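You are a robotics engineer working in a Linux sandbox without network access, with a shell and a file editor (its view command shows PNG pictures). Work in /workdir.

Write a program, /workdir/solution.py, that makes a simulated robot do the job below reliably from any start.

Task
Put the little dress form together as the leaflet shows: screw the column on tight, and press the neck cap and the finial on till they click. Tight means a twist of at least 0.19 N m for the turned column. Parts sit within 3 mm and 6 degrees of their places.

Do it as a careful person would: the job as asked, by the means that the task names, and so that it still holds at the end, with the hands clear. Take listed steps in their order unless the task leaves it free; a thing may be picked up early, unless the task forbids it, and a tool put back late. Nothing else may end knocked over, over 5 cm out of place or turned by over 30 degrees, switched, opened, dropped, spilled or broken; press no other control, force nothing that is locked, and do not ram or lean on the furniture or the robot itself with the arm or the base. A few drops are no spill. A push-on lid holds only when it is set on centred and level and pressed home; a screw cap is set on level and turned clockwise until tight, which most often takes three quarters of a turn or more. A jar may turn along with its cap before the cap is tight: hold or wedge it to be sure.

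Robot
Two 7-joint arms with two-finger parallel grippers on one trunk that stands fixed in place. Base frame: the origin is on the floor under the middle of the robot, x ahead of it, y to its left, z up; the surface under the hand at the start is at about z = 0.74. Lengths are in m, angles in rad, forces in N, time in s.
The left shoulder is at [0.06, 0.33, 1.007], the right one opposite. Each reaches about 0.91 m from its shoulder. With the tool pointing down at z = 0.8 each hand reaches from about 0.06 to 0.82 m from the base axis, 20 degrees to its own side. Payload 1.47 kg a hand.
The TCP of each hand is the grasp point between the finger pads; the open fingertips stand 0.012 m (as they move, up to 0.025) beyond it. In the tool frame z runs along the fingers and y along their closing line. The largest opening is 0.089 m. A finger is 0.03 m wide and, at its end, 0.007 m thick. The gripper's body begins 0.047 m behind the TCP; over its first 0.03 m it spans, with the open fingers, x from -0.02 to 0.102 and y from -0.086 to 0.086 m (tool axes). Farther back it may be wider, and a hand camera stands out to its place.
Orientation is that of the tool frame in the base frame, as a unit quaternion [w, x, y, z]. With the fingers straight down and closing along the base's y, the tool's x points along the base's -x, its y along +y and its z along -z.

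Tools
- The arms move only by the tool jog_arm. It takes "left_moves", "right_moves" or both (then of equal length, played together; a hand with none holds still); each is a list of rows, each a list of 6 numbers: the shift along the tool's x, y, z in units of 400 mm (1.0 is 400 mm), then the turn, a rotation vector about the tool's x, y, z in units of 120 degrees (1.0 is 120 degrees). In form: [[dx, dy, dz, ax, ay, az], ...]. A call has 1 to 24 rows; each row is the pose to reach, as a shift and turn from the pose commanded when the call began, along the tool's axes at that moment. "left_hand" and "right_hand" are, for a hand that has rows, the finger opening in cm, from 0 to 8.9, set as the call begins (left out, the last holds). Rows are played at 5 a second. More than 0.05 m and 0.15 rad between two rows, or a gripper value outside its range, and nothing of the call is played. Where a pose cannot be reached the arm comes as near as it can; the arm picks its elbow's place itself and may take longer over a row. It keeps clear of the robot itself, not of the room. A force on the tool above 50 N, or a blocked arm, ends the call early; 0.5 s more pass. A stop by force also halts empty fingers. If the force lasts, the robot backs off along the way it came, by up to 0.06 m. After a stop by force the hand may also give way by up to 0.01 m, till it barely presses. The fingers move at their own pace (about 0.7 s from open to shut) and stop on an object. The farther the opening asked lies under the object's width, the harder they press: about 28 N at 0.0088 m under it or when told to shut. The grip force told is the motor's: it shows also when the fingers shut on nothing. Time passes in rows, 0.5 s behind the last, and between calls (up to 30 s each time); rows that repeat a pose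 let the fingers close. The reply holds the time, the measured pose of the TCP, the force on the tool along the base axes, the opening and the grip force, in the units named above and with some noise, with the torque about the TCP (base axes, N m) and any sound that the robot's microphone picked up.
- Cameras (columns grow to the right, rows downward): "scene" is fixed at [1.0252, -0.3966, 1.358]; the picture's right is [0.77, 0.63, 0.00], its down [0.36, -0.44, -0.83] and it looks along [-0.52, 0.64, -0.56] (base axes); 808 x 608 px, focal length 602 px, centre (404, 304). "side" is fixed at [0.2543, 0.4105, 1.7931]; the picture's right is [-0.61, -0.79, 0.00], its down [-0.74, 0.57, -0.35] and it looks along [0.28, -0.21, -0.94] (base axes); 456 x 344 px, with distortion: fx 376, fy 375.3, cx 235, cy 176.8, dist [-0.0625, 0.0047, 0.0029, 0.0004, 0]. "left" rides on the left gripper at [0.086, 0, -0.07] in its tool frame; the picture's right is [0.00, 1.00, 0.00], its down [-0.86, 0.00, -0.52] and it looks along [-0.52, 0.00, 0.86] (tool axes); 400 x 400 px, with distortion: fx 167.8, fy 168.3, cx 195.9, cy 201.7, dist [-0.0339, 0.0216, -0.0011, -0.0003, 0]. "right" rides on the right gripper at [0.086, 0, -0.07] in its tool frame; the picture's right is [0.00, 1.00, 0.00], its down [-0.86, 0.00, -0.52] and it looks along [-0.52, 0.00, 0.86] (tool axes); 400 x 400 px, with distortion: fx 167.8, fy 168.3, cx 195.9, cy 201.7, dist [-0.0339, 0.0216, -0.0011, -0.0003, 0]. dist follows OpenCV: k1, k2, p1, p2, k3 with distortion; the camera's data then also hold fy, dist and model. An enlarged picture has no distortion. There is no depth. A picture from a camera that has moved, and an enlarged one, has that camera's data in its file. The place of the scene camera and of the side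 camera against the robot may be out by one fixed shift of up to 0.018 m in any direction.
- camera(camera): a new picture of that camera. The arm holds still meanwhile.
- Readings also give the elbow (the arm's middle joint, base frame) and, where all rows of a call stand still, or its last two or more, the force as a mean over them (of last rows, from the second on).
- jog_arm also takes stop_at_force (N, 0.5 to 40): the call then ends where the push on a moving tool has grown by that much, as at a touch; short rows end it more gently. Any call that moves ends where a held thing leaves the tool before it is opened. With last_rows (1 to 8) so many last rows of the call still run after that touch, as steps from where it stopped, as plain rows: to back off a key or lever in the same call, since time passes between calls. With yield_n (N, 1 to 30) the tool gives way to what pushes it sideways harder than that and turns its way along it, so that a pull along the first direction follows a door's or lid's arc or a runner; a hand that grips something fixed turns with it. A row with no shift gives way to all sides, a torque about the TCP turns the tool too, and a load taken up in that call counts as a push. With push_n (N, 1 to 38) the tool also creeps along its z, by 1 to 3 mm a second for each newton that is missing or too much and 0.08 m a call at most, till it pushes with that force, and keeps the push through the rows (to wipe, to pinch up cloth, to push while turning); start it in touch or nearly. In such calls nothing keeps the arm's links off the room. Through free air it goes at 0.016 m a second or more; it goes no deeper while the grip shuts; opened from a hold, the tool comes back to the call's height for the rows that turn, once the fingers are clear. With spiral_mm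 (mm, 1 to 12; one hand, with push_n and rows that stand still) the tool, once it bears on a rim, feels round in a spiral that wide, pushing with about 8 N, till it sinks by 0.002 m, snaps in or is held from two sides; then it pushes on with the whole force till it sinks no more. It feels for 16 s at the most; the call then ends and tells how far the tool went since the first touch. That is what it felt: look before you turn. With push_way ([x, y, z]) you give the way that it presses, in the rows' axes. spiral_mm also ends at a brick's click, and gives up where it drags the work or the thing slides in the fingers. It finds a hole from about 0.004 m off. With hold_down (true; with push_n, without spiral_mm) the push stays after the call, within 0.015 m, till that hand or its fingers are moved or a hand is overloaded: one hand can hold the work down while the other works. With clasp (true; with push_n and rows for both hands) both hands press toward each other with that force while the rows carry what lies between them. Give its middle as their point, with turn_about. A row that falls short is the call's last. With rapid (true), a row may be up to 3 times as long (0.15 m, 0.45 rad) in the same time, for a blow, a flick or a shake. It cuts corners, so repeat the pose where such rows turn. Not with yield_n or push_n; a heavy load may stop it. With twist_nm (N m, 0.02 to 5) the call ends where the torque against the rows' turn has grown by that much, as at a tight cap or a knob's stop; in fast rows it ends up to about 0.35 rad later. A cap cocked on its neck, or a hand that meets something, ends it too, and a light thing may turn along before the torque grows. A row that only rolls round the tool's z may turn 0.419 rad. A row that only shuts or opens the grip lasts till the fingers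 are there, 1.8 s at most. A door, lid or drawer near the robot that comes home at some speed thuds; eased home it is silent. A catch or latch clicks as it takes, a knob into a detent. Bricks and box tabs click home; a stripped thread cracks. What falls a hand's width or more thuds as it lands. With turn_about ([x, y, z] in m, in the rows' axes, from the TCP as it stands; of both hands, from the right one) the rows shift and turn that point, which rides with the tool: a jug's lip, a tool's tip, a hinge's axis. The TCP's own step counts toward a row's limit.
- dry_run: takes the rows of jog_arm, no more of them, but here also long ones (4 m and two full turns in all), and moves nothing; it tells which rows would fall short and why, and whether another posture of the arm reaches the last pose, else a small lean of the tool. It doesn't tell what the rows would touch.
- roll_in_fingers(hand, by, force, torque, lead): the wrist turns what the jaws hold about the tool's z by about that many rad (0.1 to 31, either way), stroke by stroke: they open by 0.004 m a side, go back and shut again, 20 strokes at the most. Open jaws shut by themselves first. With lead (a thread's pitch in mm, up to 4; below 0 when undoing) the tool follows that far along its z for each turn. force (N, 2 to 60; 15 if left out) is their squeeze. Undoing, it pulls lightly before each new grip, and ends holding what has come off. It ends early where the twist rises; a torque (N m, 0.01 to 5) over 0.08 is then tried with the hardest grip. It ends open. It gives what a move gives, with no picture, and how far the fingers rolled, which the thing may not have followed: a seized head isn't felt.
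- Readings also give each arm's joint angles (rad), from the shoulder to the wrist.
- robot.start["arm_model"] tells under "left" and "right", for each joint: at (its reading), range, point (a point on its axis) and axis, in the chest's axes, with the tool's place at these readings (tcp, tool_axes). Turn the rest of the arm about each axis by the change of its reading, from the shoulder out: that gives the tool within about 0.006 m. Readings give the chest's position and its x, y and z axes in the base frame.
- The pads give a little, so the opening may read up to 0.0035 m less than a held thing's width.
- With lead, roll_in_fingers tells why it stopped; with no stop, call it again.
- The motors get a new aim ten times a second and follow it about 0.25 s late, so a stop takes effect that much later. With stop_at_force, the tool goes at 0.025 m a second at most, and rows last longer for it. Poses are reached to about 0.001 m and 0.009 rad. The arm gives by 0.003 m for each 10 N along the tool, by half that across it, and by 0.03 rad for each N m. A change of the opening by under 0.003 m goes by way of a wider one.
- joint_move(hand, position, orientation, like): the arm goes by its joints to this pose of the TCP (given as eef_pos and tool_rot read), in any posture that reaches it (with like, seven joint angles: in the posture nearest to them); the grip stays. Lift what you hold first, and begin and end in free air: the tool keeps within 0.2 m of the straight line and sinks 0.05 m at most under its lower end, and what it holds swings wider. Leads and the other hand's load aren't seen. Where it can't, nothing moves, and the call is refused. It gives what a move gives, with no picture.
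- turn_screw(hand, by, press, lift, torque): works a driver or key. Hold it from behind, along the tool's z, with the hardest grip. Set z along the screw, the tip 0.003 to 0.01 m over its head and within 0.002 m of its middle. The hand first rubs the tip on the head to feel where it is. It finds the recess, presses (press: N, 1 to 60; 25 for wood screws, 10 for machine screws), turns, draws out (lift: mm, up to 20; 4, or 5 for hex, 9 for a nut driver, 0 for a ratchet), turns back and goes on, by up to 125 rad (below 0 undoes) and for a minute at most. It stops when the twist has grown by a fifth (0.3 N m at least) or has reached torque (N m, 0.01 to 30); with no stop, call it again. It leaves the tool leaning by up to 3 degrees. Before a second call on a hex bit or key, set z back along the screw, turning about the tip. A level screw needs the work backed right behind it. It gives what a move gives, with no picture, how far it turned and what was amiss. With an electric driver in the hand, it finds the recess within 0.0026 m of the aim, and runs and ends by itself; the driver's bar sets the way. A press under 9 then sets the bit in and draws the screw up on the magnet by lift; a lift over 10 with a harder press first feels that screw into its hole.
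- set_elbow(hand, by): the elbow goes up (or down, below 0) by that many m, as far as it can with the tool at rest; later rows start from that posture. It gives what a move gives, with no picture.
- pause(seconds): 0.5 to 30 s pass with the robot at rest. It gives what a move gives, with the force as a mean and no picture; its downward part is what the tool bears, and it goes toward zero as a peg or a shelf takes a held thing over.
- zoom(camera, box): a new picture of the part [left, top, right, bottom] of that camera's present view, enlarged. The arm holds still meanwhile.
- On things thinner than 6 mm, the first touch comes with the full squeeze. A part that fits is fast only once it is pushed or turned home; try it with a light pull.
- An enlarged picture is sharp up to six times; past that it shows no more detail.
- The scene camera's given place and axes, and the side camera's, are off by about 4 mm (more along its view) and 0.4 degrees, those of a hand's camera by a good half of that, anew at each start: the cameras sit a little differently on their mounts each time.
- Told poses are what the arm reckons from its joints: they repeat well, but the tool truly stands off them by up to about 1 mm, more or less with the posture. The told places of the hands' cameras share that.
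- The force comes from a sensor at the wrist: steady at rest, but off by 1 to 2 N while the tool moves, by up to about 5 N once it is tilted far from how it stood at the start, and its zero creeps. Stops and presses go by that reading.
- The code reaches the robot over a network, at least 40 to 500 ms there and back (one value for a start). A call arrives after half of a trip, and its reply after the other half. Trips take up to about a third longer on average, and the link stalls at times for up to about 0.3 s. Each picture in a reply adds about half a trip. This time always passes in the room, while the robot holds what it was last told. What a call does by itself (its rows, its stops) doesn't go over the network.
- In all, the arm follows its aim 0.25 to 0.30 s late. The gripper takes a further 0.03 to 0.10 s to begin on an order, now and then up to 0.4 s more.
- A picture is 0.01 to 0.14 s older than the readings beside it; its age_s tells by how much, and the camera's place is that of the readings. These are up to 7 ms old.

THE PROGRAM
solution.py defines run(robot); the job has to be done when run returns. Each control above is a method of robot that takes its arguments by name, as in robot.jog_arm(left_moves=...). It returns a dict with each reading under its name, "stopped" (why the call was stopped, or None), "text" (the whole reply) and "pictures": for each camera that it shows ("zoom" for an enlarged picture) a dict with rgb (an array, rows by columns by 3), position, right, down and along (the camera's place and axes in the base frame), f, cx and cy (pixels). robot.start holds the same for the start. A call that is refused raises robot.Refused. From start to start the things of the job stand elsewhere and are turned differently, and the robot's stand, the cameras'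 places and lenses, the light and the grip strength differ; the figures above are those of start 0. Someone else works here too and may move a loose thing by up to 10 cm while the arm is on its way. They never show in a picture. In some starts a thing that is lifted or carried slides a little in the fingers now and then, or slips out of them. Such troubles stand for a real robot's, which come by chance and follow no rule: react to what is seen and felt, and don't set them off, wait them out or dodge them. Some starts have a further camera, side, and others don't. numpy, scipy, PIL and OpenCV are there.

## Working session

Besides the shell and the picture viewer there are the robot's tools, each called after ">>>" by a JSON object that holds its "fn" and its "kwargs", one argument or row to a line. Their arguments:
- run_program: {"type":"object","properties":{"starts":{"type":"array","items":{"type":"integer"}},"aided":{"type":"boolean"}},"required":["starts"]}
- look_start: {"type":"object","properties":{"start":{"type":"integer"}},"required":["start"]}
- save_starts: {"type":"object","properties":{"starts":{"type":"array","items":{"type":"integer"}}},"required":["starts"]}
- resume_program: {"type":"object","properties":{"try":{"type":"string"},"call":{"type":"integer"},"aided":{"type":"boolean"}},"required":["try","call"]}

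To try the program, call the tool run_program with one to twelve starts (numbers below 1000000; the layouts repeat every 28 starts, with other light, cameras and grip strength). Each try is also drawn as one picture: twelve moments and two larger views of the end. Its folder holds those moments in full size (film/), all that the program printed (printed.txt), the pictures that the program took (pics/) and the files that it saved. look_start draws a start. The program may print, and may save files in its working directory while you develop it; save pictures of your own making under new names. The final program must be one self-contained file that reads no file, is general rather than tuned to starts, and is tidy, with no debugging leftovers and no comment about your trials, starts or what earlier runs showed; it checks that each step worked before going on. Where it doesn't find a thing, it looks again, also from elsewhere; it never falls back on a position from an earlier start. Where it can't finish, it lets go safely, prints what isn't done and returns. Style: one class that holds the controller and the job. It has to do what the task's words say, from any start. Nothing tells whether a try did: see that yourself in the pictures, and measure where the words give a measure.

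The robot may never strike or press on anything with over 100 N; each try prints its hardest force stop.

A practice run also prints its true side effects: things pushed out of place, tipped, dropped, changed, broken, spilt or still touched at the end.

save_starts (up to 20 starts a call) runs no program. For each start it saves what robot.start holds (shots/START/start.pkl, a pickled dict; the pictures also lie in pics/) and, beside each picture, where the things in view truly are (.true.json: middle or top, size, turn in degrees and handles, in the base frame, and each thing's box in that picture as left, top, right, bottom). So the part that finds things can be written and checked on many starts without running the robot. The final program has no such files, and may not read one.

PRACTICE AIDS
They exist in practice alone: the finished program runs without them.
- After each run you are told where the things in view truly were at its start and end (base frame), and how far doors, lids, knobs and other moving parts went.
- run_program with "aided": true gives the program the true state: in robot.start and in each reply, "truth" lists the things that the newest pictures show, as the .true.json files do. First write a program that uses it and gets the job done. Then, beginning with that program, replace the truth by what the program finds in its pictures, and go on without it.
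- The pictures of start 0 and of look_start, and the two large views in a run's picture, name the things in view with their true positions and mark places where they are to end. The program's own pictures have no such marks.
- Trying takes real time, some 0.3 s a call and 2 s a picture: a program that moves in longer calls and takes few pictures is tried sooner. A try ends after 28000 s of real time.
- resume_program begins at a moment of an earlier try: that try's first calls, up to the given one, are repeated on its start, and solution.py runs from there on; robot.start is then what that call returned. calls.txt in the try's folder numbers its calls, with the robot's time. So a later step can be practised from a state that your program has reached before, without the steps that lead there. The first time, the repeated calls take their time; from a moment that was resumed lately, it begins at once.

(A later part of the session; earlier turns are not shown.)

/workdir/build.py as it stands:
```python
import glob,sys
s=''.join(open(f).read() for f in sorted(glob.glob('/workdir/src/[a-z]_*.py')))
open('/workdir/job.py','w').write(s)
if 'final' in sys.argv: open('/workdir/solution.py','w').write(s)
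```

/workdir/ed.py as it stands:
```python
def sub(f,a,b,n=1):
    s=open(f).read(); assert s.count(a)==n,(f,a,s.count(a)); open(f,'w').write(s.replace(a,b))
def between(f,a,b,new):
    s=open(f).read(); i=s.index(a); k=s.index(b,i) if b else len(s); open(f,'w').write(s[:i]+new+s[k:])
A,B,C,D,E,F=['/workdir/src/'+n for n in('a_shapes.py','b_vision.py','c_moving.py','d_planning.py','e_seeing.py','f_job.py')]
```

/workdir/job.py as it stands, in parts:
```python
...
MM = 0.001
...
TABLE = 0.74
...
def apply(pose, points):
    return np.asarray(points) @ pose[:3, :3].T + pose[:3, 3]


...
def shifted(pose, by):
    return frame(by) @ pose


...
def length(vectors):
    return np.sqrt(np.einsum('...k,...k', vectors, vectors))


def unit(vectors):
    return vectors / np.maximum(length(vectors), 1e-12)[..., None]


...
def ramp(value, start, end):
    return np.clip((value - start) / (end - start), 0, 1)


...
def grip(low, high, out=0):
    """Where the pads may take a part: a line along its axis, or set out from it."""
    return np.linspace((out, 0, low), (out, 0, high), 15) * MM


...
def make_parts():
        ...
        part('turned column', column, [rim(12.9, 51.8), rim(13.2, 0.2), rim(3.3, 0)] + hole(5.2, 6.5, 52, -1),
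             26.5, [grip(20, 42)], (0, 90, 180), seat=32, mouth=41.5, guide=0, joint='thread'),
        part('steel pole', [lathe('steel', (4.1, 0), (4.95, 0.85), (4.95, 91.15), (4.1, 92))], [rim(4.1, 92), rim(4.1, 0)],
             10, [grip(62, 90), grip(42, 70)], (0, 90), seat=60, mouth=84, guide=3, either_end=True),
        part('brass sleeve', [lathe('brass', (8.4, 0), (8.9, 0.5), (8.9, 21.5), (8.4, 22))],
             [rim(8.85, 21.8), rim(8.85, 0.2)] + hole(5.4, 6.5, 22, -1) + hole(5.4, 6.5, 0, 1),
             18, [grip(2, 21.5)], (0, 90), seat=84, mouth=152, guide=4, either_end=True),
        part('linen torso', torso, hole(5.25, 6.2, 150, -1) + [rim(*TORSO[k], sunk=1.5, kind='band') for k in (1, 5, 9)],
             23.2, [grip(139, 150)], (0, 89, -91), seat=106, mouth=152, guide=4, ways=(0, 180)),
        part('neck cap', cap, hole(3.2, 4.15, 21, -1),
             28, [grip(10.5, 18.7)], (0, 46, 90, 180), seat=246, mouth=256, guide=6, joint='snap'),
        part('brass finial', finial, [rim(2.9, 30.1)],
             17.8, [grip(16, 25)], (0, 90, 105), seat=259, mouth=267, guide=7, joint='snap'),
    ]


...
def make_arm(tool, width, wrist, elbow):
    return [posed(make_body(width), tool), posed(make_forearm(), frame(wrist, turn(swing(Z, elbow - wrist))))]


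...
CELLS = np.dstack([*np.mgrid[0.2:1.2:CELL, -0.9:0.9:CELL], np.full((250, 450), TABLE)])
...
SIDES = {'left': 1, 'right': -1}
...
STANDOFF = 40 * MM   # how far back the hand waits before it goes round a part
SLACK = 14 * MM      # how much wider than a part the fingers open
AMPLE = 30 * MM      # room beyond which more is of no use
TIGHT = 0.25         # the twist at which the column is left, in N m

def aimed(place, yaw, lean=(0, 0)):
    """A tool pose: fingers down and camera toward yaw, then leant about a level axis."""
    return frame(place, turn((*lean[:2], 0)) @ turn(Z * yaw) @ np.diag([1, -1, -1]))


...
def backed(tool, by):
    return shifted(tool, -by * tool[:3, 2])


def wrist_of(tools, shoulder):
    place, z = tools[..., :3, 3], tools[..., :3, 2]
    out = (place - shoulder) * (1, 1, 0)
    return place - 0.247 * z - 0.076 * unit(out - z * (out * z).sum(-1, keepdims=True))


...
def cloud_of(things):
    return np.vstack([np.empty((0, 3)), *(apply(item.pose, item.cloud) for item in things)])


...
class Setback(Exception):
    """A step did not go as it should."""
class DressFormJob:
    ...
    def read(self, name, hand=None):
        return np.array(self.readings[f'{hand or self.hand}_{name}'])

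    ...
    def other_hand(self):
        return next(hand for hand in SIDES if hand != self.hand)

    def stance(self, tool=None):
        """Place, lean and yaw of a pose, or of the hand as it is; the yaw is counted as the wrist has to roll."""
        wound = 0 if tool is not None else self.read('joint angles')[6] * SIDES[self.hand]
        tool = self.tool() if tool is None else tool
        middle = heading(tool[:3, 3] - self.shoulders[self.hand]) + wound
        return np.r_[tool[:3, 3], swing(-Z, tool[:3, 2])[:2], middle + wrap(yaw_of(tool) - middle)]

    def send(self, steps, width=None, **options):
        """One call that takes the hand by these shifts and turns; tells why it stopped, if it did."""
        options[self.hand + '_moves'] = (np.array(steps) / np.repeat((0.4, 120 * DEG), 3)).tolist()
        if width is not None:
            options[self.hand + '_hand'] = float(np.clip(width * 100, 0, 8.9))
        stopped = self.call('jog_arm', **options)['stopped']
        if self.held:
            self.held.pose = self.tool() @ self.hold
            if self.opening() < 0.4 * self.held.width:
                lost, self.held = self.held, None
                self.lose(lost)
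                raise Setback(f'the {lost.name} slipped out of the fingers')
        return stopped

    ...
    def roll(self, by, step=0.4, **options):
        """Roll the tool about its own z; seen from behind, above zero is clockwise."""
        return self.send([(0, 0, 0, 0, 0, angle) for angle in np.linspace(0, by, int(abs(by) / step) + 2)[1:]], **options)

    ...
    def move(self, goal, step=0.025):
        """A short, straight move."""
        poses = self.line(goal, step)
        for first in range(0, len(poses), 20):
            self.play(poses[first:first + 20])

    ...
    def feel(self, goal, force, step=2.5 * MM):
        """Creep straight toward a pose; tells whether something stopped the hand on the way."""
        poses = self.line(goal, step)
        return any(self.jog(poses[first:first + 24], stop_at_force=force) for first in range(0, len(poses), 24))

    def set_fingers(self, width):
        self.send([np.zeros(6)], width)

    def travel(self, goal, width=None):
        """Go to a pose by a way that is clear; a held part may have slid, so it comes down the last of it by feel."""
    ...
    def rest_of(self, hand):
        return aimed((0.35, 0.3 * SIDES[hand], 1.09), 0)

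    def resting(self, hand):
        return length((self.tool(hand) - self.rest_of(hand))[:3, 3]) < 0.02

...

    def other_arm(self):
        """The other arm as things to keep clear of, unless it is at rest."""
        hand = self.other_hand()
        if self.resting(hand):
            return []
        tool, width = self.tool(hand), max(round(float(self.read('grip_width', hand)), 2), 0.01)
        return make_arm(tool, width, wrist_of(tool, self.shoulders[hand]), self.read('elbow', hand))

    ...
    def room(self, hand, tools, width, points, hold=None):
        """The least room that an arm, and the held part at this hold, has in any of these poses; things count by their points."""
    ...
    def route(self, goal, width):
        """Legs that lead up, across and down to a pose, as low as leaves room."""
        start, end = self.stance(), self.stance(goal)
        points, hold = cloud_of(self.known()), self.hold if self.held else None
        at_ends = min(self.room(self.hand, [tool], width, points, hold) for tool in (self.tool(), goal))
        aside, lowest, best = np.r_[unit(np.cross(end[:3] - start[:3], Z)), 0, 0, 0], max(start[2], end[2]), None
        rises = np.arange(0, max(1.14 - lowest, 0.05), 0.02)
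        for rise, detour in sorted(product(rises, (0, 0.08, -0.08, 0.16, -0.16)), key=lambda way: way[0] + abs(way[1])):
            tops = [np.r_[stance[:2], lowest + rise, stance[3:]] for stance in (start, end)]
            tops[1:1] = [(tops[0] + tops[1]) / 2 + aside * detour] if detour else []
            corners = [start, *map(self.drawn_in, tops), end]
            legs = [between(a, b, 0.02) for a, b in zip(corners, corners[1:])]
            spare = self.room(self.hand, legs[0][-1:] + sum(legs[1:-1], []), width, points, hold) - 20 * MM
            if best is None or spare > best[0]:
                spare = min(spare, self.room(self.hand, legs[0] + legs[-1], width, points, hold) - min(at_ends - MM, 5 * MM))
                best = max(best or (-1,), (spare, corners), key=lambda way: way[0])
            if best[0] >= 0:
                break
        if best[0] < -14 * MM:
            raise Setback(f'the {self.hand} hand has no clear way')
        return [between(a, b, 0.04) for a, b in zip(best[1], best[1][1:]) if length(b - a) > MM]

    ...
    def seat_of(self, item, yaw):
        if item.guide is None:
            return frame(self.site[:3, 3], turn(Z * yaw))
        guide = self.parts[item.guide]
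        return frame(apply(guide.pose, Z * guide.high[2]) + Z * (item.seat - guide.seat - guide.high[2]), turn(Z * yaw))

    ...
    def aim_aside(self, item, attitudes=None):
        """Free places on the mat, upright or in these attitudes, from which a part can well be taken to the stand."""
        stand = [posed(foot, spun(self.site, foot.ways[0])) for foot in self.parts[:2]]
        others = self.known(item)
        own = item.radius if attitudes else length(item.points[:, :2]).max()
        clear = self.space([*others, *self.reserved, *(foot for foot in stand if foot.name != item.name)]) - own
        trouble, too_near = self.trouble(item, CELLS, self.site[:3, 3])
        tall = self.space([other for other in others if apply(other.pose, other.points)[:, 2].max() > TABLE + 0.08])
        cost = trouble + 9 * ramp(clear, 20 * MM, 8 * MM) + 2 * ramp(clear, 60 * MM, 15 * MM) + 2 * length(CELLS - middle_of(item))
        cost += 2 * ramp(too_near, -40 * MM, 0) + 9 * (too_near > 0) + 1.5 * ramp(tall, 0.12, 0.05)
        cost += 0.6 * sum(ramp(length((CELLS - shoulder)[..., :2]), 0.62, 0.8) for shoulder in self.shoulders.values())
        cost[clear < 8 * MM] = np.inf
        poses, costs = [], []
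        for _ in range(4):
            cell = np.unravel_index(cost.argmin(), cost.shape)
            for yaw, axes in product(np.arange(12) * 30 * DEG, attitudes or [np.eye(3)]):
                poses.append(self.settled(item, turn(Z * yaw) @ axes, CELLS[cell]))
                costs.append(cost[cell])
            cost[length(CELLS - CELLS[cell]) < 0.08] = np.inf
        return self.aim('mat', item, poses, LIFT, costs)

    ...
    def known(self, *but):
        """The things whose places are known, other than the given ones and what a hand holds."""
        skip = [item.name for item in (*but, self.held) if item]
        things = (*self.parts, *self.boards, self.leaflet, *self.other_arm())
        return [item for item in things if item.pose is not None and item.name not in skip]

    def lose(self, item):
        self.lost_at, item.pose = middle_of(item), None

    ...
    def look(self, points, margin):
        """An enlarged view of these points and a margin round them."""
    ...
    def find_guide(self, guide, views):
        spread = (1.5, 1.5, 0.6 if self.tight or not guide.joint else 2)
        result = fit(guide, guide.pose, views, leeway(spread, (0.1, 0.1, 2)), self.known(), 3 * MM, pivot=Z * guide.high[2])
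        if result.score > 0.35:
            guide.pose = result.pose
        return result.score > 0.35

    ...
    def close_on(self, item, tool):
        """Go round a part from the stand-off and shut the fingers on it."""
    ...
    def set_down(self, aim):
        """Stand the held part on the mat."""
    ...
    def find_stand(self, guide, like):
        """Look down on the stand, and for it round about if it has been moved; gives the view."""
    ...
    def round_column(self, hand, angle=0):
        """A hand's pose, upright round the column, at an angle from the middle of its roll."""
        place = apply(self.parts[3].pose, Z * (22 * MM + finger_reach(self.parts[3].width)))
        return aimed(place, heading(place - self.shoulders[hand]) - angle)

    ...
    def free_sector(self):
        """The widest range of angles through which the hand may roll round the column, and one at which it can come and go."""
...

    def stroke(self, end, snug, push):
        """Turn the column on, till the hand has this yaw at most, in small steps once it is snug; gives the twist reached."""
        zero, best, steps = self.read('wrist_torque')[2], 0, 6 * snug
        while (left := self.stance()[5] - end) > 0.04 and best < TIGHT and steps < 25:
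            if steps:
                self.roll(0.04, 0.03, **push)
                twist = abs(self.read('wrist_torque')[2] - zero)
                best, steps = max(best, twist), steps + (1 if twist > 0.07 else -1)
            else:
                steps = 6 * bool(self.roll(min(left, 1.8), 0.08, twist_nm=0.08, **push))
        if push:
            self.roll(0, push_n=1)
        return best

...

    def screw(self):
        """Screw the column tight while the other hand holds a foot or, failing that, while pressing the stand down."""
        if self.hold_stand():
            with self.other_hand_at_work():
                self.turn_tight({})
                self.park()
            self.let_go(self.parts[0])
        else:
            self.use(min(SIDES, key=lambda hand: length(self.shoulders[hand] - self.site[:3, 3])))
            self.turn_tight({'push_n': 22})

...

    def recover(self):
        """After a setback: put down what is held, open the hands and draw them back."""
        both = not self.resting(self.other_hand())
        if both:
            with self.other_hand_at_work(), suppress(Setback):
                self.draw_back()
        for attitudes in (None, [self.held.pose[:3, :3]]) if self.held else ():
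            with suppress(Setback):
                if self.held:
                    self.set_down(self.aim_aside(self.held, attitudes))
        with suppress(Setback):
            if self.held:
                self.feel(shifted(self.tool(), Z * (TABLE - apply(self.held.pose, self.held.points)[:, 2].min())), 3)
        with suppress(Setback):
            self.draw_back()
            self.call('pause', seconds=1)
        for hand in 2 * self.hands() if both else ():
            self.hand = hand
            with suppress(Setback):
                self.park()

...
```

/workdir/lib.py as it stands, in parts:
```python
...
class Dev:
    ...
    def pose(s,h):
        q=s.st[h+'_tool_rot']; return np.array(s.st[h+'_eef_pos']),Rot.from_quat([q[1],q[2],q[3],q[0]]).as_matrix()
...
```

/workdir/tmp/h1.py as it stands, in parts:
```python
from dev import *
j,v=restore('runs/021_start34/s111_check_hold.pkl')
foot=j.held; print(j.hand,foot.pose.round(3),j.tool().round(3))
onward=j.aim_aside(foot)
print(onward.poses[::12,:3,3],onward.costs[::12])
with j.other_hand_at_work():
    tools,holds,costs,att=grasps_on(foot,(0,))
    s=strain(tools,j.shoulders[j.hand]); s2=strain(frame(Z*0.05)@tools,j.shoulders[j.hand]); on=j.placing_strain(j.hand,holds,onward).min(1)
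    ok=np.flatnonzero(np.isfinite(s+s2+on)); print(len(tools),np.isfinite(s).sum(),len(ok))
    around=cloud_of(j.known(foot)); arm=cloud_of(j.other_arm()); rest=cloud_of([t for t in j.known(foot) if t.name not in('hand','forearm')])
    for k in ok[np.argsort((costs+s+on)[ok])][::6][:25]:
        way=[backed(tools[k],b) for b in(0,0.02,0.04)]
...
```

```bash
cd /workdir && cat > tmp/e30.py <<'E'
from ed import *
sub(A,"[grip(139, 150)]","[grip(141.5, 150)]")
sub(B,"TIGHT = 0.25         # the twist at which the column is left, in N m","TIGHT = 0.23         # the twist aimed at for the column, in N m")
sub(C,"aimed((0.35, 0.3 * SIDES[hand], 1.09), 0)","aimed((0.31, 0.32 * SIDES[hand], 1.14), 0)")
between(C,"    def other_arm(self):",None,'''    def other_arm(self):
        """The other arm as things to keep clear of."""
        hand = self.other_hand()
        tool, width = self.tool(hand), max(round(float(self.read('grip_width', hand)), 2), 0.01)
        return make_arm(tool, width, wrist_of(tool, self.shoulders[hand]), self.read('elbow', hand))
''')
sub(E,"""        things = (*self.parts, *self.boards, self.leaflet, *self.other_arm())
""","""        things = [*self.parts, *self.boards, self.leaflet] + ([] if self.resting(self.other_hand()) else self.other_arm())
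""")
sub(E,"""    def lose(self, item):""",'''    def obstacles(self):
        """Points on all that the hand at work could run into."""
        return cloud_of(self.known() + (self.other_arm() if self.resting(self.other_hand()) else []))

    def lose(self, item):''')
sub(D,"points, hold = cloud_of(self.known()), self.hold if self.held else None","points, hold = self.obstacles(), self.hold if self.held else None",2)
sub(D,"""        aside, lowest, best = np.r_[unit(np.cross(end[:3] - start[:3], Z)), 0, 0, 0], max(start[2], end[2]), None
        rises = np.arange(0, max(1.14 - lowest, 0.05), 0.02)
        for rise, detour in sorted(product(rises, (0, 0.08, -0.08, 0.16, -0.16)), key=lambda way: way[0] + abs(way[1])):
            tops = [np.r_[stance[:2], lowest + rise, stance[3:]] for stance in (start, end)]
""","""        aside, level, best = np.r_[unit(np.cross(end[:3] - start[:3], Z)), 0, 0, 0], max(start[2], end[2]), None
        rises = np.r_[0:max(1.14 - level, 0.05):0.02, -0.04:-abs(start[2] - end[2]):-0.04]
        for rise, detour in sorted(product(rises, (0, 0.08, -0.08, 0.16, -0.16)), key=lambda way: abs(way[0]) + abs(way[1])):
            tops = [np.r_[stance[:2], level + rise, stance[3:]] for stance in (start, end)]
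""")
sub(D,'''"""Legs that lead up, across and down to a pose, as low as leaves room."""''','''"""Legs that lead up, across and down to a pose, by the least way round that leaves room."""''')
sub(D,"""        cost += 0.6 * sum(ramp(length((CELLS - shoulder)[..., :2]), 0.62, 0.8) for shoulder in self.shoulders.values())
        cost[clear < 8 * MM] = np.inf
        poses, costs = [], []
        for _ in range(4):
            cell = np.unravel_index(cost.argmin(), cost.shape)
""","""        reaches = [ramp(length((CELLS - shoulder)[..., :2]), 0.62, 0.8) for shoulder in self.shoulders.values()]
        cost += 0.6 * sum(reaches) + 99 * (clear < 8 * MM)
        poses, costs = [], []
        for reach in reaches * 3:
            cell = np.unravel_index((cost + 12 * reach ** 2).argmin(), cost.shape)
""")
between(F,"    def stroke(self","    def screw(self",'''    def stroke(self, end, twists, enough, push):
        """Turn the column on till the hand has this yaw; once it is snug, go in small steps and note each twist.

        Tells whether the twist has been enough twice.
        """
        zero, steps, tight = self.read('wrist_torque')[2], 6 * bool(twists), False
        while (left := self.stance()[5] - end) > 0.04 and steps < 22 and not tight:
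            if steps:
                self.roll(0.04, 0.03, **push)
                twist = abs(self.read('wrist_torque')[2] - zero)
                twists += [twist] * bool(twist > 0.07)
                steps, tight = steps + (1 if twist > 0.07 else -1), np.greater_equal(twists, enough).sum() > 1
            else:
                steps = 6 * bool(self.roll(min(left, 1.9), 0.08, twist_nm=0.08, **push))
        if push:
            self.roll(0, push_n=1)
        return tight

    def turn_tight(self, push):
        """Go round the column and turn it, stroke by stroke, till it is tight; less will do if the fingers keep slipping."""
        column, (back, on, start) = self.parts[3], self.free_sector()
        above = self.find_stand(column, self.round_column(self.hand, start))
        self.travel(backed(self.round_column(self.hand, start), STANDOFF), column.width + SLACK)
        self.find_guide(column, [above, self.look(apply(column.pose, column.points), 8 * MM)])
        self.close_on(column, self.round_column(self.hand, start))
        middle, run, stalls, twists = self.stance()[5] + start, 0, 0, []
        while not self.stroke(middle - on, twists, max(TIGHT - 0.006 * stalls, 0.2), push):
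            run, stalls = run + on - back, stalls + (max(twists, default=0) > 0.15)
            if run > 50 or stalls > 8:
                raise Setback('the column does not get tight')
            self.set_fingers(column.width + 10 * MM)
            self.roll(self.stance()[5] - middle + back)
            self.set_fingers(0)
        self.tight, column.pose = True, self.seat_of(column, 0)
        self.set_fingers(column.width + SLACK)
        self.roll(self.stance()[5] - middle + start)
        self.move(backed(self.tool(), STANDOFF), step=0.015)

''')
sub(F,"""        for attitudes in (None, [self.held.pose[:3, :3]]) if self.held else ():
            with suppress(Setback):
                if self.held:
                    self.set_down(self.aim_aside(self.held, attitudes))
        with suppress(Setback):
            if self.held:
                self.feel(shifted(self.tool(), Z * (TABLE - apply(self.held.pose, self.held.points)[:, 2].min())), 3)
""","""        if self.held:
            self.put_down_somehow(self.held)
""")
sub(F,"""    def recover(self):""",'''    def put_down_somehow(self, item):
        """Stand the held part on the mat, or else lay it down as it is held, if need be right where it is."""
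        with suppress(Setback):
            return self.set_down(self.aim_aside(item))
        with suppress(Setback):
            if self.held:
                self.set_down(self.aim_aside(item, [item.pose[:3, :3]]))
        with suppress(Setback):
            if self.held:
                self.feel(shifted(self.tool(), Z * (TABLE - apply(item.pose, item.points)[:, 2].min())), 3)
        self.held = None
        if item.pose is not None:
            self.lose(item)

    def recover(self):''')
E
python tmp/e30.py && python build.py && python tmp/h1.py
```

```text
right [[-0.94   0.24  -0.243  0.551]
 [-0.342 -0.667  0.662  0.1  ]
 [-0.003  0.705  0.709  0.898]
 [ 0.     0.     0.     1.   ]] [[ 0.939  0.244 -0.244  0.584]
 [ 0.345 -0.662  0.666  0.105]
 [ 0.001 -0.709 -0.705  0.923]
 [ 0.     0.     0.     1.   ]]
[[ 0.672  0.456  0.74 ]
 [ 0.584 -0.604  0.74 ]
 [ 0.544  0.46   0.74 ]
 [ 0.54  -0.672  0.74 ]
 [ 0.664 -0.6    0.74 ]
 [ 0.62  -0.676  0.74 ]] [3.70024944 2.0790858  9.62745462 2.72245323 2.43114097 3.21540691]
8010 4831 4413
1508 1.9 1.2 3.7 [30.0 0.0 3.0] [ 0.24 -0.66 -0.71] [0.94 0.34 0.  ] arm18 lift21 rest30
1248 1.9 1.3 3.8 [31.4 0.0 3.1] [ 0.12 -0.7  -0.7 ] [ 0.96  0.25 -0.09] arm11 lift16 rest30
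1505 2.1 1.2 3.7 [30.0 0.0 10.0] [ 0.24 -0.66 -0.71] [0.94 0.34 0.  ] arm18 lift22 rest30
1518 2.2 1.2 3.7 [25.0 -0.0 -1.0] [ 0.24 -0.66 -0.71] [0.94 0.34 0.  ] arm14 lift16 rest30
1463 2.2 1.2 3.7 [-30.0 0.0 3.0] [ 0.24 -0.66 -0.71] [0.94 0.34 0.  ] arm-12 lift-9 rest30
1777 2.1 1.3 3.8 [23.6 0.0 3.7] [ 0.36 -0.61 -0.7 ] [0.9  0.43 0.1 ] arm18 lift21 rest30
1464 2.3 1.2 3.7 [-30.0 0.0 -1.0] [ 0.24 -0.66 -0.71] [0.94 0.34 0.  ] arm-12 lift-12 rest30
1785 2.2 1.3 3.8 [33.9 0.0 5.4] [ 0.36 -0.61 -0.7 ] [0.9  0.43 0.1 ] arm26 lift28 rest30
1535 2.3 1.2 3.7 [20.0 0.0 3.0] [ 0.24 -0.66 -0.71] [0.94 0.34 0.  ] arm10 lift15 rest30
1256 2.2 1.3 3.8 [26.1 0.0 5.4] [ 0.12 -0.7  -0.7 ] [ 0.96  0.25 -0.09] arm7 lift15 rest30
1723 2.2 1.3 3.8 [-31.4 0.0 3.1] [ 0.36 -0.61 -0.7 ] [0.9  0.43 0.1 ] arm-13 lift-9 rest30
1788 2.2 1.3 3.8 [32.3 -0.0 -6.5] [ 0.36 -0.61 -0.7 ] [0.9  0.43 0.1 ] arm25 lift24 rest30
2030 2.0 1.3 3.9 [24.8 -0.0 -5.3] [ 0.48 -0.55 -0.68] [0.84 0.5  0.19] arm25 lift26 rest30
1724 2.3 1.3 3.8 [-32.0 0.0 -0.9] [ 0.36 -0.61 -0.7 ] [0.9  0.43 0.1 ] arm-15 lift-12 rest30
1616 2.4 1.2 3.7 [51.0 -0.0 1.5] [ 0.24 -0.66 -0.71] [0.94 0.34 0.  ] arm28 lift26 rest30
1503 2.4 1.2 3.7 [30.0 0.0 13.0] [ 0.24 -0.66 -0.71] [0.94 0.34 0.  ] arm20 lift24 rest30
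1537 2.4 1.2 3.7 [20.0 -0.0 -6.0] [ 0.24 -0.66 -0.71] [0.94 0.34 0.  ] arm9 lift11 rest30
1721 2.3 1.3 3.8 [-30.8 0.0 8.1] [ 0.36 -0.61 -0.7 ] [0.9  0.43 0.1 ] arm-11 lift-6 rest30
1336 2.3 1.3 3.8 [46.8 0.0 6.6] [ 0.12 -0.7  -0.7 ] [ 0.96  0.25 -0.09] arm22 lift25 rest30
1471 2.5 1.2 3.7 [-35.0 0.0 6.0] [ 0.24 -0.66 -0.71] [0.94 0.34 0.  ] arm-12 lift-7 rest30
987 2.0 1.4 4.1 [32.1 0.0 6.3] [-0.01 -0.73 -0.69] [ 0.97  0.16 -0.18] arm4 lift11 rest30
1553 2.5 1.2 3.7 [-46.0 0.0 1.5] [ 0.24 -0.66 -0.71] [0.94 0.34 0.  ] arm-13 lift-10 rest30
2036 2.2 1.3 3.9 [23.1 0.0 7.6] [ 0.48 -0.55 -0.68] [0.84 0.5  0.19] arm25 lift24 rest30
2038 2.2 1.3 3.9 [21.3 -0.0 0.8] [ 0.48 -0.55 -0.68] [0.84 0.5  0.19] arm23 lift22 rest30
1479 2.5 1.2 3.7 [-25.0 0.0 8.0] [ 0.24 -0.66 -0.71] [0.94 0.34 0.  ] arm-11 lift-6 rest30
```

```bash
cd /workdir && ls -d runs/*start8 runs/*start36 runs/*start10 runs/*start38 2>/dev/null; ls runs/*start8/ | head -40; du -sh runs; df -h . | tail -1
```

```text
runs/003_start8
runs/011_start10
runs/011_start8
runs/012_start38
runs/003_start8/:
calls.txt
film
film.png
pics
printed.txt
solution.py

runs/011_start8/:
calls.txt
film
film.png
pics
printed.txt
solution.py
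start.pkl
truth.json
v006_wide0.pkl
v007_tile0.pkl
v008_tile0.pkl
v009_tile0.pkl
v010_tile0.pkl
v012_wide1.pkl
v013_tile1.pkl
v014_tile1.pkl
v015_tile1.pkl
v016_tile1.pkl
v020_fing.pkl
v023_fing.pkl
v027_wide0.pkl
v028_tile0.pkl
v029_tile0.pkl
v030_tile0.pkl
v031_tile0.pkl
v033_wide1.pkl
v034_tile1.pkl
v035_tile1.pkl
v036_tile1.pkl
v037_tile1.pkl
v041_fing.pkl
1.8G	runs
/dev/vda        252G  3.2G   78G   4% /
```

>>> {"fn": "run_program", "kwargs": {
  "starts": [8,10,0,34],
  "aided": true
}}

```text
start 8: the program ran to its end; ended at 1394 s after 956 calls; force stops 0; side effects: none; picture: runs/022_start8/film.png
truly, at the start (base frame, m): studded foot middle [0.562, -0.095, 0.761], turned 137.0 degrees; cross foot middle [0.544, 0.204, 0.756], turned 73.0 degrees; brass rosette middle [0.695, 0.299, 0.744], turned -171.0 degrees; steel pole middle [0.722, 0.231, 0.794], turned -90.0 degrees; brass sleeve middle [0.669, -0.011, 0.751], turned 42.0 degrees; linen torso middle [0.5, -0.221, 0.769], turned -97.0 degrees; turned column middle [0.723, 0.003, 0.766], turned -173.0 degrees; neck cap middle [0.757, -0.289, 0.75], turned 92.0 degrees; brass finial middle [0.567, -0.3, 0.755], turned 69.0 degrees; stand parts board middle [0.66, 0.165, 0.755], turned -90.0 degrees; torso board middle [0.67, -0.305, 0.75], turned -90.0 degrees
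truly, at the end (base frame, m): studded foot middle [0.562, -0.095, 0.761], turned 137.0 degrees; cross foot middle [0.563, -0.095, 0.751], turned -133.0 degrees; brass rosette middle [0.563, -0.095, 0.767], turned 91.0 degrees; steel pole middle [0.722, 0.231, 0.794], turned -90.0 degrees; brass sleeve middle [0.669, -0.011, 0.751], turned 42.0 degrees; linen torso middle [0.5, -0.221, 0.769], turned -97.0 degrees; turned column middle [0.723, 0.003, 0.766], turned -173.0 degrees; neck cap middle [0.757, -0.289, 0.75], turned 92.0 degrees; brass finial middle [0.567, -0.3, 0.755], turned 69.0 degrees
placed 2 setbacks ['the brass rosette slipped out of the fingers', 'there is no way to take the brass rosette', 'there is no way to take the brass rosette', 'there is no way to take the brass rosette', 'there is no way to take the brass rosette', 'there is no way to take the brass rosette', 'there is no way to take the brass rosette', 'there is no way to take the brass rosette', 'there is no way to take the brass rosette', 'there is no way to take the brass rosette', 'there is no way to take the brass rosette', 'there is no way to take the brass rosette', 'there is no way to take the brass rosette', 'there is no way to take the brass rosette']

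start 10: the program ran to its end; ended at 903 s after 473 calls; force stops 0; side effects: none; picture: runs/022_start10/film.png
truly, at the start (base frame, m): studded foot middle [0.519, -0.05, 0.761], turned -9.0 degrees; cross foot middle [0.723, -0.191, 0.751], turned -179.0 degrees; brass rosette middle [0.466, -0.151, 0.744], turned 88.0 degrees; steel pole middle [0.595, 0.223, 0.794], turned -62.0 degrees; brass sleeve middle [0.754, 0.116, 0.751], turned -4.0 degrees; linen torso middle [0.657, -0.277, 0.823], turned -142.0 degrees; turned column middle [0.452, 0.064, 0.753], turned -61.0 degrees; neck cap middle [0.482, -0.224, 0.75], turned 151.0 degrees; brass finial middle [0.519, -0.291, 0.755], turned 60.0 degrees; stand parts board middle [0.571, 0.136, 0.755], turned -62.0 degrees; torso board middle [0.621, -0.338, 0.75], turned -89.0 degrees
truly, at the end (base frame, m): studded foot middle [0.569, -0.069, 0.761], turned -122.0 degrees; cross foot middle [0.569, -0.069, 0.751], turned 150.0 degrees; brass rosette middle [0.569, -0.07, 0.767], turned 84.0 degrees; steel pole middle [0.569, -0.069, 0.846], turned -99.0 degrees; brass sleeve middle [0.569, -0.07, 0.835], turned -40.0 degrees; linen torso middle [0.568, -0.069, 0.921], turned -123.0 degrees; turned column middle [0.569, -0.069, 0.798], turned -59.0 degrees; neck cap middle [0.569, -0.07, 0.996], turned 175.0 degrees; brass finial middle [0.569, -0.07, 1.014], turned 88.0 degrees
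placed 9 setbacks ['the left hand did not get there: stopped in row 15 (left hand): the arm was blocked (forearm on something outside); the commanded pose is now the measured one', 'the left hand did not get there: stopped in row 3 (left hand): the arm was blocked (forearm on something outside); the commanded pose is now the measured one', 'there is no way to take the brass rosette', 'the brass rosette slipped out of the fingers', 'the left hand did not get there: stopped in row 10 (left hand): the arm was blocked (forearm on something outside); the commanded pose is now the measured one', 'the brass sleeve is no longer where it was', 'the brass sleeve is not where it was seen', 'the left hand did not get there: stopped in row 10 (left hand): the arm was blocked (forearm on something outside); the commanded pose is now the measured one', 'the left hand did not get there: stopped in row 4 (left hand): the arm was blocked; the commanded pose is now the measured one', 'the right hand did not get there: stopped in row 2 (left hand): the arm was blocked (forearm on something outside); the commanded pose is now the measured one']

start 0: the program ran to its end; ended at 742 s after 450 calls; force stops 0; side effects: none; picture: runs/022_start0/film.png
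truly, at the start (base frame, m): studded foot middle [0.681, 0.013, 0.761], turned 43.0 degrees; cross foot middle [0.438, 0.033, 0.751], turned -139.0 degrees; brass rosette middle [0.65, 0.372, 0.751], turned -21.0 degrees; steel pole middle [0.609, 0.341, 0.794], turned -92.0 degrees; brass sleeve middle [0.473, 0.124, 0.751], turned 74.0 degrees; linen torso middle [0.596, -0.116, 0.823], turned 106.0 degrees; turned column middle [0.487, 0.436, 0.766], turned 79.0 degrees; neck cap middle [0.717, -0.109, 0.75], turned -139.0 degrees; brass finial middle [0.526, 0.024, 0.755], turned 125.0 degrees; torso board middle [0.538, -0.186, 0.75], turned -106.0 degrees; stand parts board middle [0.544, 0.277, 0.755], turned -92.0 degrees
truly, at the end (base frame, m): studded foot middle [0.64, 0.123, 0.761], turned 58.0 degrees; cross foot middle [0.64, 0.123, 0.751], turned 150.0 degrees; brass rosette middle [0.639, 0.124, 0.767], turned -5.0 degrees; steel pole middle [0.64, 0.123, 0.846], turned -105.0 degrees; brass sleeve middle [0.64, 0.123, 0.835], turned 80.0 degrees; linen torso middle [0.64, 0.122, 0.921], turned 57.0 degrees; turned column middle [0.64, 0.123, 0.798], turned 34.0 degrees; neck cap middle [0.639, 0.123, 0.996], turned -125.0 degrees; brass finial middle [0.639, 0.123, 1.014], turned 137.0 degrees
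placed 9 setbacks ['the fingers did not close on the brass rosette as they should', 'the brass rosette is not where it was seen']

start 34: the program ran to its end; ended at 1077 s after 674 calls; force stops 0; side effects: none; picture: runs/022_start34/film.png
truly, at the start (base frame, m): studded foot middle [0.645, -0.113, 0.761], turned -88.0 degrees; cross foot middle [0.543, -0.075, 0.751], turned -172.0 degrees; brass rosette middle [0.662, 0.258, 0.744], turned 165.0 degrees; steel pole middle [0.66, 0.177, 0.794], turned -91.0 degrees; brass sleeve middle [0.59, -0.135, 0.751], turned 75.0 degrees; linen torso middle [0.517, -0.187, 0.815], turned 108.0 degrees; turned column middle [0.579, 0.21, 0.774], turned -125.0 degrees; neck cap middle [0.685, -0.448, 0.75], turned 0.0 degrees; brass finial middle [0.696, -0.166, 0.755], turned 136.0 degrees; torso board middle [0.595, -0.378, 0.75], turned -86.0 degrees; stand parts board middle [0.597, 0.112, 0.755], turned -91.0 degrees
truly, at the end (base frame, m): studded foot middle [0.585, -0.05, 0.775], turned 43.0 degrees; cross foot middle [0.554, -0.088, 0.751], turned -174.0 degrees; brass rosette middle [0.662, 0.258, 0.744], turned 165.0 degrees; steel pole middle [0.66, 0.177, 0.794], turned -91.0 degrees; brass sleeve middle [0.59, -0.135, 0.751], turned 75.0 degrees; linen torso middle [0.517, -0.187, 0.815], turned 108.0 degrees; turned column middle [0.579, 0.21, 0.774], turned -125.0 degrees; neck cap middle [0.685, -0.448, 0.75], turned 0.0 degrees; brass finial middle [0.696, -0.166, 0.755], turned 136.0 degrees
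placed 1 setbacks ['the cross foot slipped out of the fingers', 'the studded foot does not sit right', 'the studded foot does not show in the fingers as it should', 'the studded foot does not sit right', 'the left hand did not get there: stopped in row 6 (left hand): the arm was blocked; the commanded pose is now the measured one', 'the cross foot is nowhere to be seen', 'the left hand did not get there: stopped in row 3 (left hand): the arm was blocked (forearm on something outside); the commanded pose is now the measured one', 'the right hand did not get there: stopped in row 5 (left hand): the arm was blocked (forearm on something outside); the commanded pose is now the measured one', 'the left hand did not get there: stopped in row 11 (left hand): the arm was blocked; the commanded pose is now the measured one', 'the left hand did not get there: stopped in row 3 (left hand): the arm was blocked (forearm on something outside); the commanded pose is now the measured one', 'the cross foot is nowhere to be seen', 'the left hand did not get there: stopped in row 3 (left hand): the arm was blocked (forearm on something outside); the commanded pose is now the measured one', 'the left hand did not get there: stopped in row 3 (left hand): the arm was blocked (forearm on something outside); the commanded pose is now the measured one', 'the left hand did not get there: stopped in row 3 (left hand): the arm was blocked (forearm on something outside); the commanded pose is now the measured one', 'the left hand did not get there: stopped in row 3 (left hand): the arm was blocked (forearm on something outside); the commanded pose is now the measured one', 'the left hand did not get there: stopped in row 3 (left hand): the arm was blocked (forearm on something outside); the commanded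 pose is now the measured one', 'the cross foot is nowhere to be seen', 'the left hand did not get there: stopped in row 3 (left hand): the arm was blocked (forearm on something outside); the commanded pose is now the measured one']
```

```bash
cd /workdir; grep -n "elbow\|blocked\|table\|SETBACK\|END" runs/022_start10/log.txt | cut -c1-210 | head -60; echo; cut -c1-200 runs/022_start34/log.txt | sed -n 15,110p
```

```text
1:2 t4   elbow left [-0.04  0.42  1.27] [-0.06  0.37  1.28] ideal [-0.06  0.36  1.28]
2:5 t9   elbow left [-0.08  0.41  1.26] [-0.09  0.35  1.26] ideal [-0.09  0.34  1.26]
3:37 t54 table [ 0.408 -0.784  1.196  0.552] cam ['[85.3 2.0 -68.2]', '[84.8 0.9 -72.5]']
20:41 t87   elbow left [0.05 0.11 1.2 ] [0.15 0.22 1.27] ideal [0.16 0.23 1.27]
26:63 t128   ! jog_arm left {} the left forearm leant on something, up to 15 N stops so far: 1 stopped in row 15 (left hand): the arm was blocked (forearm on something outside); the commanded pose is n F [0.  0
27:63 t128 Setback: the left hand did not get there: stopped in row 15 (left hand): the arm was blocked (forearm on something outside); the commanded pose is now the measured one.
28:63 t128 SETBACK the left hand did not get there: stopped in row 15 (left hand): the arm was blocked (forearm on something outside); the commanded pose is now the measured one ['park', 'travel', 'sweep', 'pla
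32:67 t135   elbow left [0.   0.45 1.27] [-0.02  0.42  1.28] ideal [-0.04  0.35  1.29]
34:69 t138   elbow left [-0.05  0.45  1.26] [-0.06  0.43  1.26] ideal [-0.08  0.33  1.27]
35:70 t140   ! jog_arm left {} the left forearm leant on something, up to 39 N hardest press of base, trunk or arm so far: 32 N stops so far: 2 stopped in row 3 (left hand): the arm was blocked (forear F [0.4 0
36:70 t140 Setback: the left hand did not get there: stopped in row 3 (left hand): the arm was blocked (forearm on something outside); the commanded pose is now the measured one.
37:70 t140 SETBACK the left hand did not get there: stopped in row 3 (left hand): the arm was blocked (forearm on something outside); the commanded pose is now the measured one ['park', 'travel', 'sweep', 'play
41:74 t147   elbow left [-0.05  0.44  1.26] [-0.06  0.41  1.27] ideal [-0.07  0.33  1.27]
42:76 t149   elbow left [-0.06  0.41  1.27] [-0.07  0.37  1.27] ideal [-0.08  0.34  1.27]
62:110 t219 SETBACK there is no way to take the brass rosette ['advance', 'carry', 'approach', 'plan_or_clear']
69:128 t249 SETBACK the brass rosette slipped out of the fingers ['sweep', 'play', 'jog', 'send']
101:208 t380   elbow left [-0.08  0.41  1.26] [-0.08  0.41  1.26] ideal [-0.09  0.34  1.26]
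102:210 t382   elbow left [-0.02  0.43  1.28] [-0.04  0.39  1.28] ideal [-0.05  0.36  1.28]
138:271 t557   ! jog_arm left {} the left forearm leant on something, up to 44 N hardest press of base, trunk or arm so far: 44 N stops so far: 3 stopped in row 10 (left hand): the arm was blocked (forea F [ 0.
139:271 t557 Setback: the left hand did not get there: stopped in row 10 (left hand): the arm was blocked (forearm on something outside); the commanded pose is now the measured one.
140:271 t557 SETBACK the left hand did not get there: stopped in row 10 (left hand): the arm was blocked (forearm on something outside); the commanded pose is now the measured one ['park', 'travel', 'sweep', 'p
141:279 t574   elbow left [0.04 0.45 1.28] [0.02 0.42 1.29] ideal [-0.01  0.36  1.29]
142:280 t576   ! jog_arm left {} the left forearm leant on something, up to 23 N hardest press of base, trunk or arm so far: 44 N stops so far: 4 stopped in row 4 (left hand): the arm was blocked (forear F [0.1
145:283 t580   elbow left [-0.02  0.46  1.26] [-0.03  0.44  1.27] ideal [-0.06  0.35  1.28]
146:285 t583   elbow left [-0.05  0.45  1.25] [-0.06  0.43  1.26] ideal [-0.08  0.34  1.27]
147:286 t586   ! jog_arm left {} the left forearm leant on something, up to 76 N hardest press of base, trunk or arm so far: 75 N stops so far: 5 stopped in row 4 (left hand): the arm was blocked (forear F [ 0.
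149:287 t589   elbow left [-0.07  0.44  1.25] [-0.08  0.41  1.26] ideal [-0.09  0.34  1.26]
150:289 t592   elbow left [-0.01  0.42  1.28] [-0.02  0.38  1.29] ideal [-0.03  0.34  1.29]
167:328 t652 SETBACK the brass sleeve is no longer where it was ['advance', 'carry', 'approach', 'confirm']
171:334 t662 SETBACK the brass sleeve is not where it was seen ['assemble', 'advance', 'carry', 'approach']
188:368 t724   ! jog_arm left {} the left forearm leant on something, up to 25 N hardest press of base, trunk or arm so far: 75 N stops so far: 6 stopped in row 10 (left hand): the arm was blocked (forea F [0.1
189:368 t724 Setback: the left hand did not get there: stopped in row 10 (left hand): the arm was blocked (forearm on something outside); the commanded pose is now the measured one.
190:368 t724 SETBACK the left hand did not get there: stopped in row 10 (left hand): the arm was blocked (forearm on something outside); the commanded pose is now the measured one ['park', 'travel', 'sweep', 'p
192:372 t731   elbow left [0.02 0.45 1.28] [0.   0.42 1.28] ideal [-0.03  0.36  1.29]
193:373 t732   ! jog_arm left {} the left forearm leant on something, up to 18 N hardest press of base, trunk or arm so far: 75 N stops so far: 7 stopped in row 4 (left hand): the arm was blocked; the co F [0.1
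194:373 t732 Setback: the left hand did not get there: stopped in row 4 (left hand): the arm was blocked; the commanded pose is now the measured one.
195:373 t732 SETBACK the left hand did not get there: stopped in row 4 (left hand): the arm was blocked; the commanded pose is now the measured one ['park', 'travel', 'sweep', 'play']
199:377 t739   elbow left [-0.02  0.45  1.27] [-0.03  0.42  1.28] ideal [-0.05  0.34  1.28]
200:379 t742   elbow left [-0.04  0.43  1.27] [-0.05  0.4   1.27] ideal [-0.06  0.34  1.28]
238:411 t799   ! jog_arm right {'right_hand': 4.2} the left forearm leant on something, up to 58 N hardest press of base, trunk or arm so far: 75 N stops so far: 8 stopped in row 2 (left hand): the arm was bloc
239:411 t799 Setback: the right hand did not get there: stopped in row 2 (left hand): the arm was blocked (forearm on something outside); the commanded pose is now the measured one.
240:411 t799 SETBACK the right hand did not get there: stopped in row 2 (left hand): the arm was blocked (forearm on something outside); the commanded pose is now the measured one ['approach', 'travel', 'sweep'
264:473 t902 END placed 9 cpu75 pics 69 wall0.09

38 t54    torboa ~e[-0.1 -0.7 -1.2] t0.0/0 y0.2
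38 t54    leaflet e[0.0 4.0 -0.5] t0.0/0 y0.0
38 t54 site [ 0.512 -0.052] 45 ['cross foot']
38 t54 plan crofoo left mat c2.8 tilt0 roll-134 tip [30.0 -0.0 6.0] cpu5
42 t83   recognise crofoo e[0.0 -0.6 -0.1] t0.0/0 y0.3 ['0.85/0', '0.84/0', '0.85/180']
42 t83 plan crofoo left mat c2.8 tilt0 roll-134 tip [30.0 -0.0 6.0] cpu1
45 t89   confirm True e[0.4 -0.4 -0.2] t0.1/0 y0.2 sc0.95
54 t103 Setback: the cross foot slipped out of the fingers.
54 t103 SETBACK the cross foot slipped out of the fingers ['move', 'play', 'jog', 'send']
57 t109 site [ 0.512 -0.052] 45 []
57 t109 plan stufoo right seat c1.6 tilt0 roll75 tip [-30.0 0.0 6.0] cpu3
64 t130   recognise stufoo e[0.9 0.0 -0.3] t0.0/0 y-0.0 ['0.85/0', '0.83/0']
64 t130 plan stufoo right seat c1.3 tilt0 roll-111 tip [30.0 -0.0 6.0] cpu0
68 t140   confirm True e[0.5 0.1 -0.4] t0.1/0 y0.0 sc0.81
78 t155   hold w18.0 f28 d [0.6 0.2 0.2] r0.4 e[0.5 0.9 -0.5] t0.4/1 y0.1 sc0.81
84 t168   hold w18.0 f28 d [0.1 -0.0 -0.1] r0.2 e[0.0 0.7 -0.5] t0.1/1 y-0.5 sc0.80
91 t177   seated stufoo e[18.9 -18.8 11.9] t0.0/90 y6.1 z [0.74, 0.758]
91 t177 Setback: the studded foot does not sit right.
91 t177 SETBACK the studded foot does not sit right ['advance', 'start_stand', 'carry', 'check_seated']
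94 t183 site [ 0.512 -0.052] 45 []
94 t183 plan stufoo right seat c1.2 tilt0 roll15 tip [30.0 0.0 6.0] cpu0
97 t187   recognise stufoo e[5.7 -6.1 12.1] t0.1/90 y0.3 ['0.76/0', '0.74/0']
97 t187 plan stufoo right seat c1.1 tilt0 roll7 tip [30.0 -0.0 6.0] cpu0
100 t191   confirm True e[6.5 -5.5 12.2] t0.1/90 y0.3 sc0.31
108 t203   hold w20.1 f28 d [0.0 0.0 0.0] r0.0 e[5.5 -5.2 12.1] t0.2/90 y0.3 sc0.24
108 t203 Setback: the studded foot does not show in the fingers as it should.
108 t203 SETBACK the studded foot does not show in the fingers as it should ['carry', 'lift', 'check_hold', 'measure_hold']
113 t215   hold w20.1 f28 d [0.0 0.0 0.0] r0.0 e[-2.6 -6.5 11.9] t0.3/90 y-0.3 sc0.23
122 t232 site [ 0.584 -0.052] 45 []
122 t232 plan stufoo right seat c1.0 tilt0 roll-0 tip [30.0 -0.0 6.0] cpu0
125 t236   recognise stufoo e[0.9 -0.5 0.1] t90.0/90 y-0.6 ['0.78/90', '0.79/0', '0.79/0']
125 t236 plan stufoo right air c4.2 tilt0 roll-1 tip [32.0 -4.0 13.0] cpu1
128 t241   confirm True e[0.6 -0.3 -0.4] t90.0/90 y-0.6 sc0.78
138 t256   hold w20.1 f28 d [-0.6 0.1 -0.3] r0.2 e[0.8 -0.2 -0.2] t89.9/90 y0.2 sc0.79
143 t266   hold w20.1 f28 d [0.2 0.2 2.6] r5.2 e[-0.8 0.4 0.3] t44.8/45 y1.3 sc0.76
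158 t294   hold w18.0 f28 d [-0.5 -0.0 0.9] r0.1 e[-0.3 -0.7 -0.7] t44.8/45 y0.5 sc0.65
162 t303   hold w18.0 f28 d [-0.1 0.0 -1.4] r0.3 e[-0.7 -0.1 0.3] t0.7/0 y-0.1 sc0.80
168 t314 site [ 0.584 -0.052] 45 []
168 t314 plan stufoo left seat c1.1 tilt0 roll-4 tip [30.0 0.0 6.0] cpu0
169 t316   elbow left [0.23 0.17 1.19] [0.22 0.31 1.26] ideal [0.22 0.34 1.26]
172 t319   recognise stufoo e[-0.8 0.5 -0.4] t0.0/0 y0.0 ['0.84/0', '0.84/0']
172 t319 plan stufoo left seat c1.1 tilt0 roll-4 tip [30.0 -0.0 6.0] cpu0
175 t324   confirm True e[-0.6 0.5 -0.9] t0.1/0 y-0.0 sc0.83
184 t337   hold w18.0 f28 d [0.3 -0.1 1.1] r0.0 e[-0.5 0.8 -1.9] t0.0/0 y-0.1 sc0.80
191 t350   hold w18.0 f28 d [-0.1 -0.0 0.0] r0.1 e[-0.9 0.0 -1.5] t0.2/1 y0.2 sc0.75
198 t359   seated stufoo e[-1.7 -2.9 -13.8] t0.2/14 y0.4 z [0.74, 0.809]
198 t359 Setback: the studded foot does not sit right.
198 t359 SETBACK the studded foot does not sit right ['advance', 'start_stand', 'carry', 'check_seated']
201 t365 site [ 0.583 -0.053] -137 []
201 t365 search cross foot
211 t380   elbow left [0.07 0.38 1.3 ] [0.07 0.38 1.3 ] ideal [0.06 0.33 1.3 ]
213 t383   elbow left [0.08 0.38 1.3 ] [0.08 0.38 1.3 ] ideal [0.06 0.33 1.3 ]
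214 t385   ! jog_arm left {} the left forearm leant on something, up to 12 N stops so far: 1 stopped in row 6 (left hand): the arm was blocked; the commanded pose is now the measured one F [ 0.1 -0.1 
214 t385   found NONE
214 t385 Setback: the left hand did not get there: stopped in row 6 (left hand): the arm was blocked; the commanded pose is now the measured one.
214 t385 SETBACK the left hand did not get there: stopped in row 6 (left hand): the arm was blocked; the commanded pose is now the measured one ['park', 'travel', 'sweep', 'play']
215 t386   ! jog_arm left {'left_hand': 5.2} the left forearm leant on something, up to 15 N stops so far: 1 F [-0.3 -0.3  0.1]
216 t389   ! jog_arm left {'stop_at_force': 12} the left forearm leant on something, up to 14 N stops so far: 1 F [ 0.1 -0.5 -0.1]
217 t390 search cross foot
218 t392   elbow left [0.   0.45 1.27] [-0.01  0.43  1.28] ideal [-0.03  0.34  1.29]
220 t395   elbow left [0.04 0.4  1.3 ] [0.02 0.35 1.3 ] ideal [0.02 0.34 1.3 ]
229 t405   elbow left [-0.04  0.44  1.26] [-0.05  0.42  1.27] ideal [-0.07  0.34  1.27]
230 t407   ! jog_arm left {} the left forearm leant on something, up to 13 N stops so far: 1 F [ 0.1 -0.1  0.1]
231 t409   ! jog_arm right {} the left forearm leant on something, up to 13 N stops so far: 1 F [0.1 0.  0.2]
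232 t411   ! jog_arm right {} the left forearm leant on something, up to 6 N stops so far: 1 F [ 0.2 -0.1  0.7]
237 t415   ! jog_arm right {} the left forearm leant on something, up to 9 N stops so far: 1 F [ 1.6 -0.1  1.1]
238 t417   ! jog_arm right {} the left forearm leant on something, up to 5 N stops so far: 1 F [ 1.6 -0.5  1.3]
243 t432   ! jog_arm right {} the left forearm leant on something, up to 5 N stops so far: 1 F [ 1.3 -0.4  1.2]
244 t434   ! jog_arm right {} the left forearm leant on something, up to 7 N stops so far: 1 F [0.8 0.  1. ]
249 t439   ! jog_arm right {} the left forearm leant on something, up to 23 N stops so far: 1 F [0.4 0.  1.3]
250 t440   ! jog_arm right {} the left forearm leant on something, up to 11 N stops so far: 1 F [0.5 0.  1.2]
255 t445   ! jog_arm right {} the left forearm leant on something, up to 11 N stops so far: 1 F [ 0.7 -0.3  1.1]
256 t446   ! jog_arm right {} the left forearm leant on something, up to 11 N stops so far: 1 F [0.7 0.2 0.9]
261 t450   ! jog_arm right {} the left forearm leant on something, up to 8 N stops so far: 1 F [ 0.6 -0.2  0.7]
262 t453   ! jog_arm right {} the left forearm leant on something, up to 23 N stops so far: 1 F [0.  0.3 0.3]
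263 t454   elbow left [-0.07  0.45  1.25] [-0.08  0.43  1.25] ideal [-0.09  0.34  1.26]
265 t457   elbow left [-0.02  0.44  1.27] [-0.04  0.41  1.27] ideal [-0.06  0.36  1.28]
267 t460   elbow left [0.02 0.42 1.29] [-0.    0.39  1.29] ideal [-0.02  0.36  1.29]
276 t470   elbow left [0.05 0.44 1.28] [0.03 0.38 1.3 ] ideal [0.02 0.33 1.3 ]
278 t474   elbow left [0.02 0.41 1.29] [0.03 0.39 1.3 ] ideal [0.04 0.32 1.3 ]
284 t478   elbow left [0.03 0.39 1.3 ] [0.03 0.36 1.3 ] ideal [0.04 0.33 1.3 ]
291 t484   found NONE
291 t484 Setback: the cross foot is nowhere to be seen.
291 t484 SETBACK the cross foot is nowhere to be seen ['advance', 'carry', 'approach', 'search']
294 t521 search cross foot
303 t531   elbow left [-0.04  0.45  1.26] [-0.05  0.43  1.27] ideal [-0.07  0.34  1.27]
304 t533   ! jog_arm left {} the left forearm leant on something, up to 14 N stops so far: 2 stopped in row 3 (left hand): the arm was blocked (forearm on something outside); the commanded pose is no 
304 t533   found NONE
304 t533 Setback: the left hand did not get there: stopped in row 3 (left hand): the arm was blocked (forearm on something outside); the commanded pose is now the measured one.
304 t533 SETBACK the left hand did not get there: stopped in row 3 (left hand): the arm was blocked (forearm on something outside); the commanded pose is now the measured one ['park', 'travel', 'sweep
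305 t534   ! jog_arm left {'left_hand': 7.21} the left forearm leant on something, up to 8 N stops so far: 2 F [-0.3 -0.4  0.2]
306 t536   ! jog_arm left {'stop_at_force': 12} the left forearm leant on something, up to 56 N hardest press of base, trunk or arm so far: 56 N stops so far: 3 stopped in row 3 (left hand): the arm w
307 t538 search cross foot
308 t539   elbow left [-0.07  0.44  1.25] [-0.08  0.42  1.26] ideal [-0.09  0.34  1.26]
310 t542   elbow left [-0.02  0.44  1.27] [-0.03  0.41  1.28] ideal [-0.04  0.34  1.29]
312 t545   elbow left [0.05 0.38 1.3 ] [0.05 0.38 1.3 ] ideal [0.04 0.33 1.3 ]
```

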